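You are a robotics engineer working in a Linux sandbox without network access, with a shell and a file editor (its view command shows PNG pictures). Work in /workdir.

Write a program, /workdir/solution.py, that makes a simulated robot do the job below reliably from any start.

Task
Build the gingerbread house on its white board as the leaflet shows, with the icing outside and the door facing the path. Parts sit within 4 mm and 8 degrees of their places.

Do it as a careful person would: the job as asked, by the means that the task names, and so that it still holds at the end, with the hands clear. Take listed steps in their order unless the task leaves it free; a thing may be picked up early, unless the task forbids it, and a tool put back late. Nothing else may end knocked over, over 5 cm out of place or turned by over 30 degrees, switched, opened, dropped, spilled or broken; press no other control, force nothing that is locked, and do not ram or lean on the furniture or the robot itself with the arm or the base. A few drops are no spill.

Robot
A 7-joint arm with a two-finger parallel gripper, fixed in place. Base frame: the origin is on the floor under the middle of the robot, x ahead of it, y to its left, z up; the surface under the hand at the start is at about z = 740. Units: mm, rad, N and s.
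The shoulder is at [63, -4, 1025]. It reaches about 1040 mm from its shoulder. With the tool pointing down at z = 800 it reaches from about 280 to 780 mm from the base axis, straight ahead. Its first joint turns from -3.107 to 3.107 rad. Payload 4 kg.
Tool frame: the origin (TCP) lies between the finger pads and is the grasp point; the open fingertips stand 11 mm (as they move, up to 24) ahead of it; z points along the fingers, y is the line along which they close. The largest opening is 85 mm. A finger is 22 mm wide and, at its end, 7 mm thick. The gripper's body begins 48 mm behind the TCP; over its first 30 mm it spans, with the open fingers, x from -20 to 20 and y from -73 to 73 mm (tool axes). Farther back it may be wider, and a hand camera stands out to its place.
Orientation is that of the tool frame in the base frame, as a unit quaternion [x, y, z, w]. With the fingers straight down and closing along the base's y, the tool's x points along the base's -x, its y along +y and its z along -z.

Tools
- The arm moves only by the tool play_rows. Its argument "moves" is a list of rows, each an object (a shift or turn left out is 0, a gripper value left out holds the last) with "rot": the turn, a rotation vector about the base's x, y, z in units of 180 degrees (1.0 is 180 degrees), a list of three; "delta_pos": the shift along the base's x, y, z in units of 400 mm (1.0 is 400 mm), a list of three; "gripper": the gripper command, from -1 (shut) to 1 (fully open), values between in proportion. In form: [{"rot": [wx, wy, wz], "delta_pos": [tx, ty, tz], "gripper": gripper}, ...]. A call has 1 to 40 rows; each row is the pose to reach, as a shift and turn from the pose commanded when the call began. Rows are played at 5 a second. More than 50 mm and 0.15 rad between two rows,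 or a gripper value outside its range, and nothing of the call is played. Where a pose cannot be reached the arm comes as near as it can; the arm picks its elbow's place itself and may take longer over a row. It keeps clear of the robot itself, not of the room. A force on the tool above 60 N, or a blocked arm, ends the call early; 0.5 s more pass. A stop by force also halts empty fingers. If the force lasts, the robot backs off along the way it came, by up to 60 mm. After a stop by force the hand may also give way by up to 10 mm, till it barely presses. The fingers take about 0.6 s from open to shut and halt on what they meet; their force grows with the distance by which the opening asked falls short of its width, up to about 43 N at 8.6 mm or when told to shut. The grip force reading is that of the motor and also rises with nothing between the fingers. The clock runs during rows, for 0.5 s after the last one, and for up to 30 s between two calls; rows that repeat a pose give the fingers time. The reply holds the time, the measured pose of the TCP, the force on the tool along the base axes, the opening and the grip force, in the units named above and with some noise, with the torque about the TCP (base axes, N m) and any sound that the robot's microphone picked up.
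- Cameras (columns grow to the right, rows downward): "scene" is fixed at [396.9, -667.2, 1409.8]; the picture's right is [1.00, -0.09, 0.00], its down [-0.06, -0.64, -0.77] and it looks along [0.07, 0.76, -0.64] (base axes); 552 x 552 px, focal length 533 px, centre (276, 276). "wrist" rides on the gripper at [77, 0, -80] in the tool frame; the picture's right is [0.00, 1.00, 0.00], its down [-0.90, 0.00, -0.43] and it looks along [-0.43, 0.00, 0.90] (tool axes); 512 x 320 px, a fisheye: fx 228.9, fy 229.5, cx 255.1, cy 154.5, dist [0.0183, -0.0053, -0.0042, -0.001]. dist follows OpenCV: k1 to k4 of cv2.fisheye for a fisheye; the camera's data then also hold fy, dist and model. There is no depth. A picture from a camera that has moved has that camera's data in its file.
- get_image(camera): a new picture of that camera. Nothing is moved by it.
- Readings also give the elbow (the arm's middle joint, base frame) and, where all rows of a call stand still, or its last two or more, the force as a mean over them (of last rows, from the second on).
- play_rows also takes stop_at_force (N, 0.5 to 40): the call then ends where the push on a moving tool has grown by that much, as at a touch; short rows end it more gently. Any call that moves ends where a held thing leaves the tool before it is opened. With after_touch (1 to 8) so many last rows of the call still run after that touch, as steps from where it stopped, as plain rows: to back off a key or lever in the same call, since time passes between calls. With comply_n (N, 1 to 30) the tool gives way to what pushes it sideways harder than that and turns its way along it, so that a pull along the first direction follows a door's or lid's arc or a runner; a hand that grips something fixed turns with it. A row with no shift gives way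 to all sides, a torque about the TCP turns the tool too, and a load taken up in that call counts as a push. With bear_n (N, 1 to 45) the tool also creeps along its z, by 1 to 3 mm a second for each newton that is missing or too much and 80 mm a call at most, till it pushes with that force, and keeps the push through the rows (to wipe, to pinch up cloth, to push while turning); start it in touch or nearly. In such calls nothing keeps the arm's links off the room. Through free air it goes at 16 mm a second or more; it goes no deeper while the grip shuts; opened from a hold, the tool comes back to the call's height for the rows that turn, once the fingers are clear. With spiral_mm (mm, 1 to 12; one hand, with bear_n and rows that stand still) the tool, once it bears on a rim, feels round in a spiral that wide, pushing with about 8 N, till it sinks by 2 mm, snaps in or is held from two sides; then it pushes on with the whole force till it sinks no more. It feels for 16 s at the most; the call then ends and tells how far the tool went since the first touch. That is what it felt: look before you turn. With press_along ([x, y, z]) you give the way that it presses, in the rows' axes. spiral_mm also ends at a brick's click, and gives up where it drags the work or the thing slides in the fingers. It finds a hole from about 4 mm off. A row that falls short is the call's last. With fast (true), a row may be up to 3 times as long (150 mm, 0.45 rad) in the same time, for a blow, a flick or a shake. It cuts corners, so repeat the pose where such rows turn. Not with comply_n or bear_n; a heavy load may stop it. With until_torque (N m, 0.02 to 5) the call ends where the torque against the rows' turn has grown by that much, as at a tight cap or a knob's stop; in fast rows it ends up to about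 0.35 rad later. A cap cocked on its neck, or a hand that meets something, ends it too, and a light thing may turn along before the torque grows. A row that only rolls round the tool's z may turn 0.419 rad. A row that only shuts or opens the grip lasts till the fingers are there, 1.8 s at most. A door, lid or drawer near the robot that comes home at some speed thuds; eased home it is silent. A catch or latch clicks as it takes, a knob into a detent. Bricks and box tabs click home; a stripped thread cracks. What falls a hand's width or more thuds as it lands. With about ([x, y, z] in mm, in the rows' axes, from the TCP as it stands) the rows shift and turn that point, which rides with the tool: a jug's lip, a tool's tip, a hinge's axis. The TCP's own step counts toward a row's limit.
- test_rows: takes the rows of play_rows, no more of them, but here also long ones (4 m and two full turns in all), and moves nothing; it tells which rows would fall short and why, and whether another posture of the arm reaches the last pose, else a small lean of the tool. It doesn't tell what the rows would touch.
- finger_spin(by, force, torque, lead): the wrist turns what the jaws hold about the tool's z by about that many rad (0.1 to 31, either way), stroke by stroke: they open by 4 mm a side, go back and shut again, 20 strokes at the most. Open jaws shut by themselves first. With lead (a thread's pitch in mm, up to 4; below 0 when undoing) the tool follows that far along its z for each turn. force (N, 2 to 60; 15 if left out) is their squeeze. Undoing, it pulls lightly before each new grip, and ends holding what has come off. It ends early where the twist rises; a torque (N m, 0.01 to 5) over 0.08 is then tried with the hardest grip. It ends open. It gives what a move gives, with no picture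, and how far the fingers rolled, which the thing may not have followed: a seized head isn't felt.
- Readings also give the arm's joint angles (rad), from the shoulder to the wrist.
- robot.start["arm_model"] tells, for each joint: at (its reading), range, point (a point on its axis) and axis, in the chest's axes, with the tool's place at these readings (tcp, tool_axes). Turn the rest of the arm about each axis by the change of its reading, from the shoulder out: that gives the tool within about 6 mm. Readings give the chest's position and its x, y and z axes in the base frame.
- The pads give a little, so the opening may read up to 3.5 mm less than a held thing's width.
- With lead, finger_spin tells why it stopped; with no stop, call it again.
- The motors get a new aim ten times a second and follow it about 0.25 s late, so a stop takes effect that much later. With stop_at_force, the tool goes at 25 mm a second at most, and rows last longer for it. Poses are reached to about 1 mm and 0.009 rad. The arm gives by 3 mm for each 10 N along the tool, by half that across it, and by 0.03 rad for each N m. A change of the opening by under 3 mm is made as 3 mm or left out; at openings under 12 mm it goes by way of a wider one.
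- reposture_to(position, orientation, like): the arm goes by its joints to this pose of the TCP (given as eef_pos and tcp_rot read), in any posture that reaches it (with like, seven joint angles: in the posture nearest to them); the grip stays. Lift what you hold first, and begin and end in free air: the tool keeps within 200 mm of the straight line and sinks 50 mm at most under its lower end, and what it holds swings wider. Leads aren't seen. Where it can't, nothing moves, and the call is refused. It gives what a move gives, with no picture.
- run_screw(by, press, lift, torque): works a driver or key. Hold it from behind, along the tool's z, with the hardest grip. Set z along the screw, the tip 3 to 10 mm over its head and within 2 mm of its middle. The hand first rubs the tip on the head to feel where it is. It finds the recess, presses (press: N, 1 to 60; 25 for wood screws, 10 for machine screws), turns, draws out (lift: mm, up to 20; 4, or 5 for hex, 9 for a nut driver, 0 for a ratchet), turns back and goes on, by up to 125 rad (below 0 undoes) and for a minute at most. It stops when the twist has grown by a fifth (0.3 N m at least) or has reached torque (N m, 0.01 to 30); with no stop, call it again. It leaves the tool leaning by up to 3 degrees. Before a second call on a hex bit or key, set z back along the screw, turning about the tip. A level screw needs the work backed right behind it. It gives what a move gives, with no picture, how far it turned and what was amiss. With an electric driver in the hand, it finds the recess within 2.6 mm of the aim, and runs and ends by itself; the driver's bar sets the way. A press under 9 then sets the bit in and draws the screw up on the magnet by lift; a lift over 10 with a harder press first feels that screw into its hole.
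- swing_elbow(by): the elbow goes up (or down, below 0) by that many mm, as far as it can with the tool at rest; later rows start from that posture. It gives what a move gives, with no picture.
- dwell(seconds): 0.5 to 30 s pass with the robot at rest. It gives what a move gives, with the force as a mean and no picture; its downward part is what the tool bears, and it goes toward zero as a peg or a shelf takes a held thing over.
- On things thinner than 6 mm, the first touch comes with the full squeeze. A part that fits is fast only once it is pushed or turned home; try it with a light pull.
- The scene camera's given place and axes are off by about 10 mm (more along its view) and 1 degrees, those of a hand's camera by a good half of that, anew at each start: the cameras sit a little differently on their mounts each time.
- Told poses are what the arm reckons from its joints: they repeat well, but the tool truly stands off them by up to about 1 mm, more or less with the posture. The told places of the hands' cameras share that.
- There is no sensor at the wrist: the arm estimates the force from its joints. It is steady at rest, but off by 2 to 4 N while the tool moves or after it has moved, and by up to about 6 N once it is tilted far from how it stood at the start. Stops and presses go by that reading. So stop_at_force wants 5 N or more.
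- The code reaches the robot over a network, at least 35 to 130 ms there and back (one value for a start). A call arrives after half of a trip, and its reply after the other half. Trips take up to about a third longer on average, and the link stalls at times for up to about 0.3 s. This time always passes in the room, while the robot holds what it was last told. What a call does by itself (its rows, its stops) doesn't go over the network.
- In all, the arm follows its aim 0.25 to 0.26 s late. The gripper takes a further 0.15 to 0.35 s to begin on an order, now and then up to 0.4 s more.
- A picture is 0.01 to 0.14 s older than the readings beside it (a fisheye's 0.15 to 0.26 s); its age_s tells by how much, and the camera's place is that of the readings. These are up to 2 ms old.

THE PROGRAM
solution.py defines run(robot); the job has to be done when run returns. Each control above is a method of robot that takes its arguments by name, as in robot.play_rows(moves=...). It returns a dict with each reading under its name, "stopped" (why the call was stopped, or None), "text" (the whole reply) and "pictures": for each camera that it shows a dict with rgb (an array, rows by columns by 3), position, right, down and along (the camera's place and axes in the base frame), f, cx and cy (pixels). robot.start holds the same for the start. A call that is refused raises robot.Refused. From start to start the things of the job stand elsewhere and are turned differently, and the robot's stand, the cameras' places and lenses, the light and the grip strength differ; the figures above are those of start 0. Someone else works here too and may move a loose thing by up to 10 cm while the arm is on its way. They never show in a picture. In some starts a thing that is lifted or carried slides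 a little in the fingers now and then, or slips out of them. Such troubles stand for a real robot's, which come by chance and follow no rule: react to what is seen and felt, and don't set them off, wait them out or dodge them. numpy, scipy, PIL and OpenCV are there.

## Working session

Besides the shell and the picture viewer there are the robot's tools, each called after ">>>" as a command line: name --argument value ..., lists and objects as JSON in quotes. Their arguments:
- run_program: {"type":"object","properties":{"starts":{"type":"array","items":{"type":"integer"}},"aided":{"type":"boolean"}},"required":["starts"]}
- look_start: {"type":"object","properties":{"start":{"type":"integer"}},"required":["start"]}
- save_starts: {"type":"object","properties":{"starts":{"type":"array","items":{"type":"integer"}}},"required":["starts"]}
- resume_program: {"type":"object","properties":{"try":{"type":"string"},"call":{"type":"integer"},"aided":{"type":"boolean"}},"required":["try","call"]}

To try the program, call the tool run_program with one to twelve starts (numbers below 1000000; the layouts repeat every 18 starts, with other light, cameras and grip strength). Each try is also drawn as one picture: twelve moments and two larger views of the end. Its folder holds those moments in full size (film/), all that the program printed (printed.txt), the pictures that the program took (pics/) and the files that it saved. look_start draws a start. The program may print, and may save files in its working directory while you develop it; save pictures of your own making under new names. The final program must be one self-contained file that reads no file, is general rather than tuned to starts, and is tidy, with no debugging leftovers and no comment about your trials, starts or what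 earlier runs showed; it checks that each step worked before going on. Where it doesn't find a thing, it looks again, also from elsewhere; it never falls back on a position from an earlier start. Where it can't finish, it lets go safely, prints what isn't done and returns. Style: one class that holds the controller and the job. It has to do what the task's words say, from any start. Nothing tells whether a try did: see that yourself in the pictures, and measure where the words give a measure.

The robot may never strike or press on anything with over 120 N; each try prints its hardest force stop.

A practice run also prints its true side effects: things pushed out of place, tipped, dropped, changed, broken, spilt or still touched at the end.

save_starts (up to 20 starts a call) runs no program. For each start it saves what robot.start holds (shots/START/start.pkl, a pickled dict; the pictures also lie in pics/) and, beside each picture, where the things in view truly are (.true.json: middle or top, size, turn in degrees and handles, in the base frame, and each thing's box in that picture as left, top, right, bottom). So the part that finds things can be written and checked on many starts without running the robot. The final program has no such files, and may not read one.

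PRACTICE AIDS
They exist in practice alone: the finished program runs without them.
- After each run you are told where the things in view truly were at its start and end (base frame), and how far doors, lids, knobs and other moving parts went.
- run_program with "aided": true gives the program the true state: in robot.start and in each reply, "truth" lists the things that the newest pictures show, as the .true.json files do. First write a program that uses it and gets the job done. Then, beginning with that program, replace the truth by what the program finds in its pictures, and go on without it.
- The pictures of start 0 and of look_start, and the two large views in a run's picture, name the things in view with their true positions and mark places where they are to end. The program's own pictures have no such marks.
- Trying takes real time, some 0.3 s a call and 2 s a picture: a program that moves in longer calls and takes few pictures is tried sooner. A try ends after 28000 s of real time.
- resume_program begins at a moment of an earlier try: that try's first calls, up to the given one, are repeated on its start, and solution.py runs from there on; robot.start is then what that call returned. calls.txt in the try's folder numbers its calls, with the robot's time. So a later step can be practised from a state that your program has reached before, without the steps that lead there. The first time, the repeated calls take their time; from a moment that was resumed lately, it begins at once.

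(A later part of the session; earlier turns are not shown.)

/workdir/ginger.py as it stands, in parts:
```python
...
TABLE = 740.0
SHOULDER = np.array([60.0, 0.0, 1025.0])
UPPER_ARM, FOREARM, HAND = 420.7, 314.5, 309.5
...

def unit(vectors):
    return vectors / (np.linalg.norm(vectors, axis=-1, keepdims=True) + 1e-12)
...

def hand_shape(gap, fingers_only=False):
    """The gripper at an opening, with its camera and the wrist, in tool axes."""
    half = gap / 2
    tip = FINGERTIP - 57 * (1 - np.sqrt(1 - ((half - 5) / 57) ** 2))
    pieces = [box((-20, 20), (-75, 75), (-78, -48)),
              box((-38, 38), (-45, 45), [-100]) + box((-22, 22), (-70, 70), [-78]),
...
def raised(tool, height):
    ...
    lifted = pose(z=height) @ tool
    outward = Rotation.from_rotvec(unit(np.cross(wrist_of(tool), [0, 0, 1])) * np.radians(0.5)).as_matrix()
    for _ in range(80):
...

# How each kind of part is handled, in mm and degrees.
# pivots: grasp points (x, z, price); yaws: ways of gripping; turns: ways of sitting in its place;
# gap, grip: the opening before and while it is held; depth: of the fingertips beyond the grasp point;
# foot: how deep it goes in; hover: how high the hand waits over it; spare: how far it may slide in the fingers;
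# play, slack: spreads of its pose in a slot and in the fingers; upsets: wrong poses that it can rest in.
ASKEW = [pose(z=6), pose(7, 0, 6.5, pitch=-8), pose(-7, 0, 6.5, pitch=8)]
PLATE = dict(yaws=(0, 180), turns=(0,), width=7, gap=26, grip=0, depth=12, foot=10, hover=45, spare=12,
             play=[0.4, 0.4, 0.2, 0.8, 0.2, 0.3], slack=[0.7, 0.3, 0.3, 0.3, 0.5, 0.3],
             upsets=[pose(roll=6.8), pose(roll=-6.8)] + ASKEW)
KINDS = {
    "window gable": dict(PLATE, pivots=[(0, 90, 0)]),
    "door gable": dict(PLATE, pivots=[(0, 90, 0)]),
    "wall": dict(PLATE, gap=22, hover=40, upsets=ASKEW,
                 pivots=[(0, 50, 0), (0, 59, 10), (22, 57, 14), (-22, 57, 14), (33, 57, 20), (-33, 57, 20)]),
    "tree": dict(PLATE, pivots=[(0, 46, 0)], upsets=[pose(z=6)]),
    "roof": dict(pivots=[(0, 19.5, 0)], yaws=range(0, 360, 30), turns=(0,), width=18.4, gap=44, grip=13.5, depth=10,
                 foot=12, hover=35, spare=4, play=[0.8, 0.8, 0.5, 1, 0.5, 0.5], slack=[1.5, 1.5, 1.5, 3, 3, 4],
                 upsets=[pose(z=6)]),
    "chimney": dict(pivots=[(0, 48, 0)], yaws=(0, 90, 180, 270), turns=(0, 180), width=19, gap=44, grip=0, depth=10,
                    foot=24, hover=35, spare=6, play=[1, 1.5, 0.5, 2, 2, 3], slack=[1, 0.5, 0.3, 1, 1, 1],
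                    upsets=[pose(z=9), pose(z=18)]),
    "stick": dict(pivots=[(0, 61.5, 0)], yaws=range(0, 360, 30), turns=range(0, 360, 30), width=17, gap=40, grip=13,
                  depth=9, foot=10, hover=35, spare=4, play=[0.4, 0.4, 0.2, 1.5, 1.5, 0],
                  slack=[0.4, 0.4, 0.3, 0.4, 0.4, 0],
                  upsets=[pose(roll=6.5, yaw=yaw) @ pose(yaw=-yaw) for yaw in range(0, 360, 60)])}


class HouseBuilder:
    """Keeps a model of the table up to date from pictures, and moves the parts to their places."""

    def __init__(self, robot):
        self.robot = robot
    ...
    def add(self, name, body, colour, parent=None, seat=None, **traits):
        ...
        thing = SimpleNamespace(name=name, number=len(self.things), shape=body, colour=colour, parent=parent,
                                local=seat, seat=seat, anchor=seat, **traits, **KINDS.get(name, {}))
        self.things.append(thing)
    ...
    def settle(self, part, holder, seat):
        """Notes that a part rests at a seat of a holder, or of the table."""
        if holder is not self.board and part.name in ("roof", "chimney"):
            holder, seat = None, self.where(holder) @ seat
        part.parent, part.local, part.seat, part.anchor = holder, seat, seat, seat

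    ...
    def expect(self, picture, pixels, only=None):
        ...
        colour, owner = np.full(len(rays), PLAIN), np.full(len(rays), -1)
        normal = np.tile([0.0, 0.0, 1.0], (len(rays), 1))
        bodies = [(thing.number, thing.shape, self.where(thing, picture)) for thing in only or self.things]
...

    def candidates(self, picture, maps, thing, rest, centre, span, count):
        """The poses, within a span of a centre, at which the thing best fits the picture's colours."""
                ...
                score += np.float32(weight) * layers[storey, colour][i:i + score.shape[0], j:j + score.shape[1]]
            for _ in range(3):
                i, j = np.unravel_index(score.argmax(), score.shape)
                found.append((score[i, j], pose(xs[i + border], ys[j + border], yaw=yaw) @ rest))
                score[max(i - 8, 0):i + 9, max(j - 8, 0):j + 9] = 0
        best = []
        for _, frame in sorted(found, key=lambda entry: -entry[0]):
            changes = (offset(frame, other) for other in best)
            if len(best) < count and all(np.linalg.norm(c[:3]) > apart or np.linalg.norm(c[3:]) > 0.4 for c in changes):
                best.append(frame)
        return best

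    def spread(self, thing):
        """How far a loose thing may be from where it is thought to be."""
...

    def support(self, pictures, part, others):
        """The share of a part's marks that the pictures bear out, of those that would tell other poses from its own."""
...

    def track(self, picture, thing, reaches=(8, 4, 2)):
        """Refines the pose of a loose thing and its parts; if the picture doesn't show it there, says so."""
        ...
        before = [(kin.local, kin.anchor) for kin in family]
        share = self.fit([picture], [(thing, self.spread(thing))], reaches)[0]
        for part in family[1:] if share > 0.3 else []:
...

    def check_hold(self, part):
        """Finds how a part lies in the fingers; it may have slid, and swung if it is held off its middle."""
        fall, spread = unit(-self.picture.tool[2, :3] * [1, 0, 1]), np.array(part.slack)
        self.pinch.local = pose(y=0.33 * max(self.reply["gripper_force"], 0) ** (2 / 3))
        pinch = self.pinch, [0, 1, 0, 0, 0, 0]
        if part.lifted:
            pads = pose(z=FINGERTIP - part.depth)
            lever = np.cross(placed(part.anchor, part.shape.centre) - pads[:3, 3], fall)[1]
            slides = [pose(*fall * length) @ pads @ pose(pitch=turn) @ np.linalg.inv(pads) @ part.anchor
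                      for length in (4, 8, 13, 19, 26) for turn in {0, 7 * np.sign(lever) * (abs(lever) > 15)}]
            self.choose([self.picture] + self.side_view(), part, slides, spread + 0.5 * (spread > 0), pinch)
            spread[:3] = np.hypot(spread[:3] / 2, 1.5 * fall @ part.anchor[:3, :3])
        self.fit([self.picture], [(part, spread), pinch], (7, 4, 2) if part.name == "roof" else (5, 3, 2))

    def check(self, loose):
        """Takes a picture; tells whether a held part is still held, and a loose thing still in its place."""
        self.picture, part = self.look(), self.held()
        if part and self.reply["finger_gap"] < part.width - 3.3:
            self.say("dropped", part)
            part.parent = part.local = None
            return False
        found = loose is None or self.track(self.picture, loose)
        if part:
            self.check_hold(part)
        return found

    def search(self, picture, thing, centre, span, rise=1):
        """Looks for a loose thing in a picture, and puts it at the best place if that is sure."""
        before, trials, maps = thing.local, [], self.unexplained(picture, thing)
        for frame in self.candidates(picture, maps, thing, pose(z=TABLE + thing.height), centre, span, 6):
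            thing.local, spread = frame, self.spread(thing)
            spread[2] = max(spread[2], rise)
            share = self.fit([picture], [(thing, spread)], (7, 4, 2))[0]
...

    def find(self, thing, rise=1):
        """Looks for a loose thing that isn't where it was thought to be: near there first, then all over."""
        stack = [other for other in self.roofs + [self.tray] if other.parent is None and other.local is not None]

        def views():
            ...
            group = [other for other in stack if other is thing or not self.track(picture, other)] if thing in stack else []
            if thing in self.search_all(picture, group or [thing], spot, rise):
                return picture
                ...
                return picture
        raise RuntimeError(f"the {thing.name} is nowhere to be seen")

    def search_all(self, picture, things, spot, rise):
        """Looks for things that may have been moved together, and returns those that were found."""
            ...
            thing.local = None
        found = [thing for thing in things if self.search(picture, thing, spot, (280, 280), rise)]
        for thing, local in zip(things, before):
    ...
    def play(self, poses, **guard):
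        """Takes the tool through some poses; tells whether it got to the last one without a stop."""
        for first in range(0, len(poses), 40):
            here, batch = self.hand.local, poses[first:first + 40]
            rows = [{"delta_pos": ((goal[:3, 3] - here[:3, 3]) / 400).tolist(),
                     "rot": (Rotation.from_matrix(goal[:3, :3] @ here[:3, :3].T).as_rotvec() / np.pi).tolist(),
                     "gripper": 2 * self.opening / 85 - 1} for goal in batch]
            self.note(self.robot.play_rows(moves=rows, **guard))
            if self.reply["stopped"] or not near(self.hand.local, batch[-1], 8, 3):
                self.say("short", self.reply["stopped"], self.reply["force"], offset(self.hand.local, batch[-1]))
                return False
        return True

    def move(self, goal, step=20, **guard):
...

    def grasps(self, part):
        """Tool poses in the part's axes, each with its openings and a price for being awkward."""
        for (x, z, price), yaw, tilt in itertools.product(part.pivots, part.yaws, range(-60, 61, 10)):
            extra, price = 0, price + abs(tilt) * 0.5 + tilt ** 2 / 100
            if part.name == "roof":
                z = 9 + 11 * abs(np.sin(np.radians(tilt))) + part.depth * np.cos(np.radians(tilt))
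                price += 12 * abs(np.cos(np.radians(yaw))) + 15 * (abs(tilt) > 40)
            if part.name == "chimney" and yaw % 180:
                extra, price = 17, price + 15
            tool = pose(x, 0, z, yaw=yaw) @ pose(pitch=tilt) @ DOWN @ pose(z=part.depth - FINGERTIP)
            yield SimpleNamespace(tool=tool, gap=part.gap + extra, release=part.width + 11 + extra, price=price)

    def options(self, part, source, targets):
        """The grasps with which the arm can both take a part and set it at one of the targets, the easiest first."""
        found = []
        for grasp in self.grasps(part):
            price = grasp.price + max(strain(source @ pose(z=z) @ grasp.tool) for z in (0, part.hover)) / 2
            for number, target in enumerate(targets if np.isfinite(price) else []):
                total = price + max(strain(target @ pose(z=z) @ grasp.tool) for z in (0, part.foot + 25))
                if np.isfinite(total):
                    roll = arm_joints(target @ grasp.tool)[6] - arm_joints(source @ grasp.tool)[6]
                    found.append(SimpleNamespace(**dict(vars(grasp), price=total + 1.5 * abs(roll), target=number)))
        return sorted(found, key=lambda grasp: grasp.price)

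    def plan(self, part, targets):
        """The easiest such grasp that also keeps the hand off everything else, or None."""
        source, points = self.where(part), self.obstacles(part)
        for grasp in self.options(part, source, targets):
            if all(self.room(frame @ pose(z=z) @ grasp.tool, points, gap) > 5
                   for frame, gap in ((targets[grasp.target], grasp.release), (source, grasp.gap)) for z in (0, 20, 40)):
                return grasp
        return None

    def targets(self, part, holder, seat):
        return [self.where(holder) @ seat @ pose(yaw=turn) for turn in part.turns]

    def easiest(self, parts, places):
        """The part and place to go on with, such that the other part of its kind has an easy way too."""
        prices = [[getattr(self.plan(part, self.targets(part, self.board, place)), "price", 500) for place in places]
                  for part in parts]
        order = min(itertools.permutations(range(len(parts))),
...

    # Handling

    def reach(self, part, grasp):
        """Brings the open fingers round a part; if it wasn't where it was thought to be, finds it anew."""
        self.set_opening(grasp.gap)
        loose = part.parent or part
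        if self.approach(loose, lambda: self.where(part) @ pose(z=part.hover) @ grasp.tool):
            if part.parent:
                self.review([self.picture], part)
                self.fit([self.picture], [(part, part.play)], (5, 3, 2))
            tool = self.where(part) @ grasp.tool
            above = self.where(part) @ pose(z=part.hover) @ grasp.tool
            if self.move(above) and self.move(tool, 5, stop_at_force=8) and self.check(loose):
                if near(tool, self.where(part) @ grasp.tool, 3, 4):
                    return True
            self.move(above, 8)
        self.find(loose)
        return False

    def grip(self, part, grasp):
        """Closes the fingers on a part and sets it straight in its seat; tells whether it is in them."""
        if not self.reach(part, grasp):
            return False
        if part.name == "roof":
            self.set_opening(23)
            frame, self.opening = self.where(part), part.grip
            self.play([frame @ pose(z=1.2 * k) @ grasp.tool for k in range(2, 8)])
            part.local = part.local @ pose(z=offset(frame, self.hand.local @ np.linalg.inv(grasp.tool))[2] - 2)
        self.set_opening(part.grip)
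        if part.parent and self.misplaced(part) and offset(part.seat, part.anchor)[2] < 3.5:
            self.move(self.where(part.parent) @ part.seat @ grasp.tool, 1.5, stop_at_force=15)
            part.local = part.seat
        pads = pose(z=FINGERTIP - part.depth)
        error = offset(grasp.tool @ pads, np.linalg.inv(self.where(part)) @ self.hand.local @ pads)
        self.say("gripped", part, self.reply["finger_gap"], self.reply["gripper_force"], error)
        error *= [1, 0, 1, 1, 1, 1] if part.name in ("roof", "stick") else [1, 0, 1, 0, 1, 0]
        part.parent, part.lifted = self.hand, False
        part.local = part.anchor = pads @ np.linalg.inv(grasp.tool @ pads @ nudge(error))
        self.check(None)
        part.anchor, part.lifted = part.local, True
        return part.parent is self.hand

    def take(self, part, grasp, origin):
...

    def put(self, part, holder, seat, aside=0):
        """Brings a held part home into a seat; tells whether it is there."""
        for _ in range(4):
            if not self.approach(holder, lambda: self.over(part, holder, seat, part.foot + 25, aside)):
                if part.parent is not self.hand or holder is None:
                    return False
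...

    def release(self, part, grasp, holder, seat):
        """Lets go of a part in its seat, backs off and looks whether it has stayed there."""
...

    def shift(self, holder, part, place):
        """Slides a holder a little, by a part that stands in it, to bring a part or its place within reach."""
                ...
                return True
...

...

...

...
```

```bash
cd /workdir && cp ginger.py old/ginger_v5.py && cat > e1.py <<'E'
from ed import Ed
with Ed() as e:
    # helpers
    e.rep('''def hand_shape(gap, fingers_only=False):
    """The gripper at an opening, with its camera and the wrist, in tool axes."""
    half = gap / 2
    tip = FINGERTIP - 57 * (1 - np.sqrt(1 - ((half - 5) / 57) ** 2))
''','''def fingertip(gap):
    """How far the fingertips stand ahead of the TCP at an opening."""
    return FINGERTIP - 57 * (1 - np.sqrt(1 - ((gap / 2 - 5) / 57) ** 2))


def hand_shape(gap, fingers_only=False):
    """The gripper at an opening, with its camera and the wrist, in tool axes."""
    half, tip = gap / 2, fingertip(gap)
''')
    e.rep('''def unit(vectors):''','''def way_up(frame):
    """The way in which a part comes off its seat: along its own z, or straight up if it lies."""
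    return frame[:3, 2] if frame[2, 2] > 0.7 else VERTICAL


def above(frame, height):
    return pose(*way_up(frame) * height) @ frame


def rise(seat, frame):
    return (frame - seat)[:3, 3] @ way_up(seat)


def resting(body, turn, height):
    """The pose of a shape that is turned in some way, with its middle over the origin and its underside at a height."""
    return pose(*-placed(turn, body.centre)[:2], height - placed(turn, body.corners)[:, 2].min()) @ turn


def unit(vectors):''')
    e.rep('''SHOULDER = np.array''','''VERTICAL = np.array([0.0, 0.0, 1.0])
SHOULDER = np.array''')
    e.rep("np.cross(wrist_of(tool), [0, 0, 1])","np.cross(wrist_of(tool), VERTICAL)")
    e.rep("normal = np.tile([0.0, 0.0, 1.0], (len(rays), 1))","normal = np.tile(VERTICAL, (len(rays), 1))")
    # traits
    e.between("# How each kind of part is handled","class HouseBuilder",'''# How each kind of part is handled, in mm and degrees.
# pivots: grasp points (x, z, price); yaws: ways of gripping; turns: ways of sitting in its place;
# gap, grip: the opening before and while it is held; depth: of the fingertips beyond the grasp point;
# foot: how deep it goes in; hover: how high the hand waits over it; spare: how far it may slide in the fingers;
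# play, slack: spreads of its pose in a slot and in the fingers; upsets: wrong poses that it can rest in;
# rims: grasps for when it lies (z, axis to close along, width, depth); stands: how it can stand on the bare table.
ASKEW = [pose(z=6), pose(7, 0, 6.5, pitch=-8), pose(-7, 0, 6.5, pitch=8)]
PLATE = dict(yaws=(0, 180), turns=(0,), width=7, gap=26, grip=0, depth=12, foot=10, hover=45, spare=12, stands=[],
             play=[0.4, 0.4, 0.2, 0.8, 0.2, 0.3], slack=[0.7, 0.3, 0.3, 0.3, 0.5, 0.3])
GABLE = dict(PLATE, pivots=[(0, 90, 0)], rims=[(91.5, 0, 79.6, 2.3)],
             upsets=[pose(roll=6.8), pose(roll=-6.8)] + ASKEW)
KINDS = {
    "window gable": GABLE,
    "door gable": GABLE,
    "wall": dict(PLATE, gap=22, hover=40, upsets=ASKEW, rims=[(26.5, 2, 73, 2.3)],
                 pivots=[(0, 50, 0), (0, 59, 10), (22, 57, 14), (-22, 57, 14), (33, 57, 20), (-33, 57, 20)],
                 stands=[pose(pitch=90), pose(pitch=-90)]),
    "tree": dict(PLATE, pivots=[(0, 46, 0)], upsets=[pose(z=6)], rims=[(23.3, 0, 36, 2.3)]),
    "roof": dict(pivots=[(0, 19.5, 0)], yaws=range(0, 360, 30), turns=(0,), width=18.4, gap=44, grip=13.5, depth=10,
                 foot=12, hover=35, spare=4, play=[0.8, 0.8, 0.5, 1, 0.5, 0.5], slack=[1.5, 1.5, 1.5, 3, 3, 4],
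                 upsets=[pose(z=6)], rims=[], stands=[pose()]),
    "chimney": dict(pivots=[(0, 48, 0)], yaws=(0, 90, 180, 270), turns=(0, 180), width=19, gap=44, grip=0, depth=10,
                    foot=24, hover=35, spare=6, play=[1, 1.5, 0.5, 2, 2, 3], slack=[1, 0.5, 0.3, 1, 1, 1],
                    upsets=[pose(z=9), pose(z=18)], rims=[(40, 0, 35, 6.5), (40, 1, 18, 10)], stands=[pose()]),
    "stick": dict(pivots=[(0, 61.5, 0)], yaws=range(0, 360, 30), turns=range(0, 360, 30), width=17, gap=40, grip=13,
                  depth=9, foot=10, hover=35, spare=4, play=[0.4, 0.4, 0.2, 1.5, 1.5, 0],
                  slack=[0.4, 0.4, 0.3, 0.4, 0.4, 0], rims=[(36, 0, 10, 5)], stands=[],
                  upsets=[pose(roll=6.5, yaw=yaw) @ pose(yaw=-yaw) for yaw in range(0, 360, 60)])}


''')
    e.rep("local=seat, seat=seat, anchor=seat, **traits,","local=seat, seat=seat, anchor=seat, tumbled=False, **traits,")
    e.rep('''        if holder is not self.board and part.name in ("roof", "chimney"):
            holder, seat = None, self.where(holder) @ seat
''','''        if holder is self.tray and part.name == "roof":
            holder, seat = None, self.tray.local @ seat
''')
    # candidates
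    e.between("    def candidates(self","    def support(self",'''    def candidates(self, picture, maps, thing, rests, centre, span, count):
        """The poses, within a span of a centre, at which the thing best fits the picture's colours."""
        cell = np.clip(thing.shape.radius / 35, 2.5, 4)
        inner = (np.array(span) / cell).astype(int)
        border = int((thing.shape.radius + np.linalg.norm(thing.shape.centre) + 20) / cell)
        xs, ys = (centre[k] + cell * np.arange(-inner[k] - border, inner[k] + border + 1) for k in (0, 1))
        pixels, layers, found, apart = {}, {}, [], max(12, thing.shape.radius / 6)
        yaws = (-130, -50) if thing is self.leaflet else (0, 360)
        for rest, yaw in itertools.product(rests, np.arange(*yaws, min(np.degrees(11 / thing.shape.radius), 15))):
            thing.local = pose(centre[0], centre[1], yaw=yaw) @ rest
            score = np.zeros(2 * inner + 1, np.float32)
            for point, colour, weight in zip(*self.probe(picture, thing, True)):
                storey = round((point[2] - rests[0][2, 3]) / (2 * cell))
                if storey not in pixels:
                    plane = np.stack(np.broadcast_arrays(xs[:, None], ys, rests[0][2, 3] + storey * 2 * cell), -1)
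                    pixels[storey] = project(picture, plane).astype(np.float32)
                if (storey, colour) not in layers:
                    layers[storey, colour] = cv2.GaussianBlur(cv2.remap(
                        maps[..., colour], pixels[storey], None, cv2.INTER_LINEAR, borderValue=0.35), (0, 0), 0.6)
                i, j = np.clip(((point[:2] - centre[:2]) / cell).round().astype(int) + border, 0, 2 * border)
                score += np.float32(weight) * layers[storey, colour][i:i + score.shape[0], j:j + score.shape[1]]
            for _ in range(3):
                i, j = np.unravel_index(score.argmax(), score.shape)
                found.append((score[i, j], pose(xs[i + border], ys[j + border], yaw=yaw) @ rest))
                score[max(i - 8, 0):i + 9, max(j - 8, 0):j + 9] = 0
        best = []
        for _, frame in sorted(found, key=lambda entry: -entry[0]):
            if len(best) < count and not any(near(frame, other, apart, 23) for other in best):
                best.append(frame)
        return best

    def spread(self, thing, width=4):
        """How far a loose thing may be from where it is thought to be."""
        if thing.tumbled:
            return [width] * 5 + [width * (thing.name != "stick")]
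        return {"roof": [8, 8, 4, 3, 3, 5], "chimney": [8, 8, 0.05, 0.1, 0.1, 5]}.get(thing.name, [8, 8, 1, 0.1, 0.1, 5])

''')
    e.rep('''    def search(self, picture, thing, centre, span, rise=1):''','''    def search(self, picture, thing, centre, span, doubt=1):''')
    e.rep("thing, pose(z=TABLE + thing.height), centre, span, 6)","thing, [pose(z=TABLE + thing.height)], centre, span, 6)")
    e.rep("spread[2] = max(spread[2], rise)","spread[2] = max(spread[2], doubt)")
    e.rep("def find(self, thing, rise=1):","def find(self, thing, doubt=1):")
    e.rep("group or [thing], spot, rise)","group or [thing], spot, doubt)")
    e.rep("def search_all(self, picture, things, spot, rise):","def search_all(self, picture, things, spot, doubt):")
    e.rep("(280, 280), rise)]","(280, 280), doubt)]")
    e.rep('''        stack = [other for other in self.roofs + [self.tray] if other.parent is None and other.local is not None]
''','''        if thing.tumbled:
            return self.rummage(thing, placed(thing.local, thing.shape.centre))
        stack = [other for other in self.roofs + [self.tray]
                 if other.parent is None and other.local is not None and not other.tumbled]
''')
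    e.rep('''        raise RuntimeError(f"the {thing.name} is nowhere to be seen")

''','''        if thing.name in KINDS and thing.local is not None:
            return self.rummage(thing, thing.local[:3, 3])
        raise RuntimeError(f"the {thing.name} is nowhere to be seen")

    def rummage(self, part, lost):
        """Looks for a part that may lie in any way, from two sides: where it was lost, and then elsewhere."""
        part.parent, part.tumbled = None, True
        for spot in [lost[:2]] + [np.array(spot) for spot in SURVEY]:
            part.local, roll = None, np.copysign(1.1, self.reply["joint angles"][6])
            pictures = [self.look() for side in (1, -1) if self.viewpoint(spot, 290, roll * side)]
            for holder in (self.board, self.rack, self.tray) if pictures else ():
                self.track(pictures[-1], holder)
            if pictures and self.search_tumbled(pictures, self.side_view(), part, spot):
                return pictures[-1]
        raise RuntimeError(f"the {part.name} has fallen and is nowhere to be seen")

    def search_tumbled(self, pictures, side, part, spot):
        """Looks for a part in every attitude, and puts it at the pose that all the pictures bear out, if any."""
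        turns = [pose(roll=roll) @ pose(yaw=spin) for roll in range(0, 181, 30)
                 for spin in np.arange(0, 360, 360 / max(4 * round(3 * np.sin(np.radians(roll))), 1))
                 if spin == 0 or part.name != "stick"]
        rests, trials = [resting(part.shape, turn, TABLE + 8) for turn in turns], []
        for picture in pictures:
            others = [other for other in pictures + side if other is not picture]
            for frame in self.candidates(picture, self.unexplained(picture, part), part, rests, spot, (150, 150), 16):
                part.local = frame
                self.fit([picture], [(part, self.spread(part, 8))], (7, 4, 2))
                ray = unit(placed(part.local, part.shape.centre) - (picture.told @ picture.eye.local)[:3, 3])
                depths = []
                for part.local in [pose(*ray * step) @ part.local for step in range(-70, 41, 5)]:
                    depths.append((sum(self.likeness(other, part) for other in others), part.local))
                part.local = max(depths, key=lambda entry: entry[0])[1]
                share = self.fit(pictures + side, [(part, self.spread(part, 12))], (10, 7, 4, 3, 2))[0]
                likeness = np.mean([self.likeness(other, part) for other in pictures])
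                trials.append((share + likeness + 0.05 * (part.local[2, 1] < 0), share, likeness, part.local))
        _, share, likeness, part.local = max(trials, key=lambda trial: trial[0])
        self.say("tumbled", part, share, likeness, part.local, sorted(trial[0] for trial in trials)[-6:])
        if share < 0.55 or share + likeness < 1.15:
            part.local = None
        return part.local is not None

''')
    # hold
    e.between("    def check_hold(self","    def search(self",'''    def check_hold(self, part):
        """Finds how a part lies in the fingers; it may have slid, and swung if it is held off its middle."""
        fall, spread = unit(-self.picture.tool[2, :3] * [1, 0, 1]), np.array(part.grasp.slack)
        self.pinch.local = pose(y=0.33 * max(self.reply["gripper_force"], 0) ** (2 / 3))
        pinch, pads = (self.pinch, [0, 1, 0, 0, 0, 0]), part.grasp.pads
        if part.lifted:
            lever = np.cross(placed(part.anchor, part.shape.centre) - pads[:3, 3], fall)[1]
            slides = [pose(*fall * length) @ pads @ pose(pitch=turn) @ np.linalg.inv(pads) @ part.anchor
                      for length in (4, 8, 13, 19, 26) for turn in {0, 7 * np.sign(lever) * (abs(lever) > 15)}]
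            self.choose([self.picture] + self.side_view(), part, slides, spread + 0.5 * (spread > 0), pinch)
            spread[:3] = np.hypot(spread[:3] / 2, 1.5 * fall @ part.anchor[:3, :3])
        self.fit([self.picture], [(part, spread), pinch], (7, 4, 2) if part.name == "roof" else (5, 3, 2))

    def check(self, loose):
        """Takes a picture; tells whether a held part is still held, and a loose thing still in its place."""
        self.picture, part = self.look(), self.held()
        if part and self.reply["finger_gap"] < part.grasp.width - 3.3:
            self.say("dropped", part)
            part.lost = placed(self.where(part), part.shape.centre)
            part.parent = part.local = None
            return False
        found = loose is None or self.track(self.picture, loose, self.side_view() if loose.tumbled else [])
        if part:
            self.check_hold(part)
        return found

''')
    e.rep("def track(self, picture, thing, reaches=(8, 4, 2)):","def track(self, picture, thing, side=()):")
    e.rep("share = self.fit([picture], [(thing, self.spread(thing))], reaches)[0]","share = self.fit([picture, *side], [(thing, self.spread(thing))], (8, 4, 2))[0]")
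    # play
    e.rep('''            if self.reply["stopped"] or not near(self.hand.local, batch[-1], 8, 3):
                self.say("short", self.reply["stopped"], self.reply["force"], offset(self.hand.local, batch[-1]))
                return False
        return True
''','''            lag = offset(self.hand.local, batch[-1])
            if self.reply["stopped"] or not near(self.hand.local, batch[-1], 8, 3):
                self.say("short", self.reply["stopped"], self.reply["force"], lag)
                arrived = False
            if guard and not self.reply["stopped"] and np.linalg.norm(lag[:3]) > 2:
                self.say("relax", self.reply["force"], lag)
                self.play([self.hand.local @ nudge(-lag)] * 3)
            if not arrived:
                break
        return arrived
''')
    e.rep('''        """Takes the tool through some poses; tells whether it got to the last one without a stop."""
''','''        """Takes the tool through some poses; tells whether it got to the last one without a stop.

        A guarded move that ends bearing on something takes its push off again.
        """
        arrived = True
''')
    # planning
    e.between("    def grasps(self","    def targets(self",'''    def grasps(self, part):
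        """Tool poses in the part's axes, each with its openings and a price for being awkward."""
        for (x, z, price), yaw, tilt in itertools.product(part.pivots, part.yaws, range(-60, 61, 10)):
            extra, price = 0, price + abs(tilt) * 0.5 + tilt ** 2 / 100
            if part.name == "roof":
                z = 9 + 11 * abs(np.sin(np.radians(tilt))) + part.depth * np.cos(np.radians(tilt))
                price += 12 * abs(np.cos(np.radians(yaw))) + 15 * (abs(tilt) > 40)
            if part.name == "chimney" and yaw % 180:
                extra, price = 17, price + 15
            pads = pose(z=FINGERTIP - part.depth)
            yield SimpleNamespace(
                tool=pose(x, 0, z, yaw=yaw) @ pose(pitch=tilt) @ DOWN @ np.linalg.inv(pads), pads=pads, price=price,
                gap=part.gap + extra, grip=part.grip, width=part.width, release=part.width + 11 + extra,
                hover=part.hover, spare=part.spare, slack=part.slack, rim=False)

    def rim_grasps(self, part, source):
        """Grasps for a part that lies: the fingers' lowest corners go down beside it, nearly to what it lies on."""
        for (z, axis, width, depth), side, tilt in itertools.product(part.rims, (1, -1), (0, 30, -30, 45, -45, 60, -60)):
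            across = source[:3, axis] * side
            if abs(across[2]) < 0.6:
                down, tool = unit(across * across[2] - VERTICAL), pose(*placed(source, np.array([0, 0, z])))
                tool[:3, :3] = np.c_[np.cross(across, down), across, down]
                corner = np.array([-11 * np.sign(tilt), 0, fingertip(width)])
                held = tool @ pose(z=depth, pitch=tilt) @ pose(*-corner)
                yield SimpleNamespace(
                    tool=np.linalg.inv(source) @ held, pads=pose(*offset(held, tool)[:3]), price=70 + abs(tilt) / 4,
                    gap=min(width + 22, 85), grip=0, width=7, release=min(max(width + 11, 30), 85),
                    hover=70, spare=LIFT, slack=[1.5, 1.5, 1.5, 3, 3, 3 * (part.name != "stick")], rim=True)

    def options(self, part, source, targets):
        """The grasps with which the arm can both take a part and set it at one of the targets, the easiest first."""
        found = []
        for grasp in itertools.chain(self.grasps(part), self.rim_grasps(part, source) if source[2, 2] < 0.7 else ()):
            price = grasp.price + max(strain(above(source, z) @ grasp.tool) for z in (0, grasp.hover)) / 2
            for number, target in enumerate(targets if np.isfinite(price) else []):
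                total = price + max(strain(above(target, z) @ grasp.tool) for z in (0, part.foot + 25))
                if np.isfinite(total):
                    roll = arm_joints(target @ grasp.tool)[6] - arm_joints(source @ grasp.tool)[6]
                    found.append(SimpleNamespace(**dict(vars(grasp), price=total + 1.5 * abs(roll), target=number)))
        return sorted(found, key=lambda grasp: grasp.price)

    def plan(self, part, targets, source=None):
        """The easiest such grasp that also keeps the hand off everything else, or None."""
        source, points = self.where(part) if source is None else source, self.obstacles(part)
        for grasp in self.options(part, source, targets):
            if all(self.room(above(frame, z) @ grasp.tool, points, gap) > 5 for z in (6 * grasp.rim, 20, 40)
                   for frame, gap in ((targets[grasp.target], grasp.release), (source, grasp.gap))):
                return grasp
        return None

''')
    e.rep('''    # Handling
''','''    def stands(self, part):
        """Seats in which a part can be gripped anew, in groups: free origins, then standing, then lying on the table."""
        kind = [other for other in self.parts if other.name == part.name]
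        origins = [self.origins[other.number] for other in kind if other.number in self.origins]
        yield [(holder, seat @ pose(yaw=yaw)) for holder, seat in origins for yaw in (0, 180)[:1 + part.tumbled]
               if not any(near(self.where(holder) @ seat, self.where(other), 20, 181) for other in kind)]
        if part.tumbled:
            source, points = self.where(part), self.obstacles(part)[:, :2]
            spots = [spot for spot in np.array(box(range(440, 801, 30), range(-330, 481, 30), [0]), float)
                     if np.linalg.norm(points - spot[:2], axis=1).min() > part.shape.radius + 8]
            spots = sorted(spots, key=lambda spot: np.linalg.norm(spot - source[:3, 3]))[:30:5]
            for turns in (part.stands, [pose(roll=np.copysign(90, source[2, 1]))] * (part.name != "roof")):
                yield [(None, pose(*spot, yaw=yaw) @ resting(part.shape, turn, TABLE))
                       for spot, yaw, turn in itertools.product(spots, range(0, 360, 45), turns)]

    # Handling
''')
    e.between("    def reach(self","    def put(self",'''    def reach(self, part, grasp):
        """Brings the open fingers round a part; if it wasn't where it was thought to be, finds it anew."""
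        self.set_opening(grasp.gap)
        loose = part.parent or part
        if self.approach(loose, lambda: above(self.where(part), grasp.hover) @ grasp.tool):
            if part.parent:
                self.review([self.picture], part)
                self.fit([self.picture], [(part, part.play)], (5, 3, 2))
            tool, clear = (above(self.where(part), height) @ grasp.tool for height in (0, grasp.hover))
            if self.move(clear) and self.move(tool, 5, stop_at_force=8) and self.check(loose):
                if near(tool, self.where(part) @ grasp.tool, 3, 4):
                    return True
            self.move(clear, 8)
        self.find(loose)
        return False

    def grip(self, part, grasp):
        """Closes the fingers on a part, and sets it straight if it leans; tells whether it is in them."""
        if not self.reach(part, grasp):
            return False
        if part.name == "roof":
            self.set_opening(23)
            frame, self.opening = self.where(part), grasp.grip
            self.play([frame @ pose(z=1.2 * k) @ grasp.tool for k in range(2, 8)])
            part.local = part.local @ pose(z=offset(frame, self.hand.local @ np.linalg.inv(grasp.tool))[2] - 2)
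        self.set_opening(grasp.grip)
        if part.parent and self.misplaced(part) and rise(part.seat, part.anchor) < 3.5:
            self.move(self.where(part.parent) @ part.seat @ grasp.tool, 1.5, stop_at_force=15)
            part.local = part.seat
        pinch = grasp.tool @ grasp.pads
        error = offset(pinch, np.linalg.inv(self.where(part)) @ self.hand.local @ grasp.pads)
        self.say("gripped", part, self.reply["finger_gap"], self.reply["gripper_force"], error)
        error *= [1, 0, 1, 1, 1, 1] if grasp.rim or part.name in ("roof", "stick") else [1, 0, 1, 0, 1, 0]
        part.parent, part.grasp, part.lifted = self.hand, grasp, False
        part.local = part.anchor = grasp.pads @ np.linalg.inv(pinch @ nudge(error))
        self.check(None)
        part.anchor, part.lifted = part.local, True
        return part.parent is self.hand

    def take(self, part, grasp, origin):
        """Lifts a part clear of its origin; one that slides too far in the fingers is set down again."""
        if not self.grip(part, grasp):
            return False
        source = self.where(origin[0]) @ origin[1]
        self.move(pose(*way_up(source) * LIFT) @ self.hand.local, 8)
        if not self.check(None):
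            return False
        if part.name == "roof" or grasp.rim:
            part.anchor = part.local
        if rise(source, self.where(part)) > LIFT - grasp.spare:
            return True
        if self.sink(part, *origin) or self.put(part, *origin):
            self.release(part, *origin)
        return False

    def over(self, part, holder, seat, height, aside=0):
        """The tool pose that has the held part some height short of a seat."""
        return above(self.where(holder) @ pose(y=-aside) @ seat, height) @ np.linalg.inv(part.local)

    def sink(self, part, holder, seat):
        """Lowers a held part into a seat, and stirs it if it catches on the rim; tells whether it is home."""
        def short():
            return rise(self.where(holder) @ seat, self.where(part))

        for radius in (1, 1.8, None):
            self.move(self.over(part, holder, seat, -1), 1.5, stop_at_force=9)
            if short() > 2.5:
                self.check(holder)
            if part.parent is not self.hand:
                return False
            self.say("sunk", part, offset(self.where(holder) @ seat, self.where(part)), self.reply["force"])
            if short() < 2.5 or short() > part.foot + 2 or radius is None or holder is None:
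                return short() < (2.5 if radius and holder else 6)
            circle = arc(0, 0, radius, 0, 720, 17, squash=0.7)
            self.play([self.over(part, holder, seat @ pose(x, y), short() - 1.5 - 0.2 * k)
                       for k, (x, y) in enumerate(circle)], stop_at_force=16)

''')
    e.rep('''            if not self.approach(holder, lambda: self.over(part, holder, seat, part.foot + 25, aside)):
                if part.parent''','''            if not self.approach(holder, lambda: self.over(part, holder, seat, part.foot + 25, aside)):
                if part.parent''')
    e.between("    def release(self","    def shift(self",'''    def release(self, part, holder, seat):
        """Lets go of a part in its seat, backs off and looks whether it has stayed there."""
        part.lost = placed(self.where(part), part.shape.centre)
        self.settle(part, holder, seat)
        clear = pose(*way_up(self.where(part)) * part.grasp.hover) @ self.hand.local
        self.set_opening(part.grasp.release)
        self.move(clear, 10)
        if not (self.check(part.parent or part) and (part.parent is None or self.present(part))):
            self.recover(part, [(holder, seat)])

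    def recover(self, part, seats):
        """Looks for a part that has left the fingers: in these seats, and then wherever it may have fallen."""
        self.set_opening(max(self.opening, part.gap))
        for holder, seat in seats:
            self.settle(part, holder, seat)
            if part.parent and np.linalg.norm(self.where(part)[:2, 3] - part.lost[:2]) < 100:
                if not (self.viewpoint(self.where(part)[:2, 3], 280) and self.check(holder)):
                    self.picture = self.find(holder)
                if self.present(part):
                    return
        self.rummage(part, part.lost)

''')
    e.rep("self.release(handle, grasp, holder, handle.seat)","self.release(handle, holder, handle.seat)")
    e.between("    def carry(self","    # The job",'''    def carry(self, part, grasp, holder, seat, aside=0):
        """One try at taking a part to a seat; if that fails, the part is left where it came from."""
        self.say("carry", part, grasp.price, grasp.tool, self.where(holder) @ seat)
        origin = (part.parent, part.seat) if part.parent else (None, part.local)
        if part.name == "roof" and not part.tumbled:
            origin = self.tray, np.linalg.inv(self.tray.local) @ part.local
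        self.origins.setdefault(part.number, origin)
        seats = [origin]
        if self.take(part, grasp, origin):
            seats.insert(0, (holder, seat @ pose(yaw=part.turns[grasp.target])))
            for (holder, seat), side_step in zip(seats, (aside, 0)):
                if part.parent is self.hand and self.put(part, holder, seat, side_step):
                    self.release(part, holder, seat)
        if part.parent is self.hand:
            raise RuntimeError(f"the {part.name} goes neither into its place nor back")
        if part.local is None:
            self.recover(part, seats)

    def relay(self, part, place):
        """Moves a part to a seat from which the arm gets on better with it; tells whether there is one."""
        goals = self.targets(part, self.board, place)
        for rank, seats in enumerate(self.stands(part)):
            frames, ways = [self.where(holder) @ seat for holder, seat in seats], []
            for frame, (holder, seat) in zip(frames, seats):
                grasp = self.plan(part, [frame])
                onward = grasp and self.plan(part, goals, frame)
                if onward or (grasp and rank == 0):
                    ways.append((grasp.price + getattr(onward, "price", 500), grasp, holder, seat))
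            if ways:
                self.carry(part, *min(ways, key=lambda way: way[0])[1:])
                return True
            goals += frames[:16]
        return False

''')
    e.rep("self.relay(part) or","self.relay(part, place) or")
    e.rep("if offset(self.board.local @ part.seat, self.where(part))[2] > 3.5:","if rise(self.board.local @ part.seat, self.where(part)) > 3.5:")
    e.rep("self.release(part, grasp, self.board, part.seat)","self.release(part, self.board, part.seat)")
    e.rep("for _ in range(6 * len(places)):","for _ in range(7 * len(places) + 1):")
    e.between("    def inspect(self","    def let_go(self",'''    def inspect(self):
        """Looks the house over from above and from the side; tells whether all is as it should be."""
        if not (self.viewpoint(placed(self.board.local, np.array([0, -30, 0])), 300) and self.check(self.board)):
            self.picture = self.find(self.board)
        pictures, doubtful = [self.picture] + self.side_view(), []
        for part in self.parts:
            self.review(pictures, part)
            share = self.support(pictures, part, [part.seat @ pose(*step) for step in 10 * np.eye(3)])
            self.say("inspect", part, share)
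            if share < 0.4 and part.name in ("roof", "chimney", "tree", "stick"):
                doubtful.append(part)
        for part in doubtful:
            self.recover(part, [(self.board, part.seat)])
        return not self.undone()

    def undone(self):
        return [part.name for part in self.parts if part.parent is not self.board or self.misplaced(part)]

''')
    e.between("            for step in STEPS:","def run(",'''            for _ in range(3):
                for step in STEPS:
                    self.carry_out(*step)
                if self.inspect():
                    break
        except (RuntimeError, self.robot.Refused) as reason:
            print(f"Stopped: {reason}.")
            self.let_go()
        print("Not done: " + ", ".join(self.undone()) + "." if self.undone() else "The house is built.")


''')
E
python e1.py && python mkfinal.py
```

```text
final.py 1435 lines; too long: [170, 525, 744, 791, 887, 1114, 1173, 1363]
```

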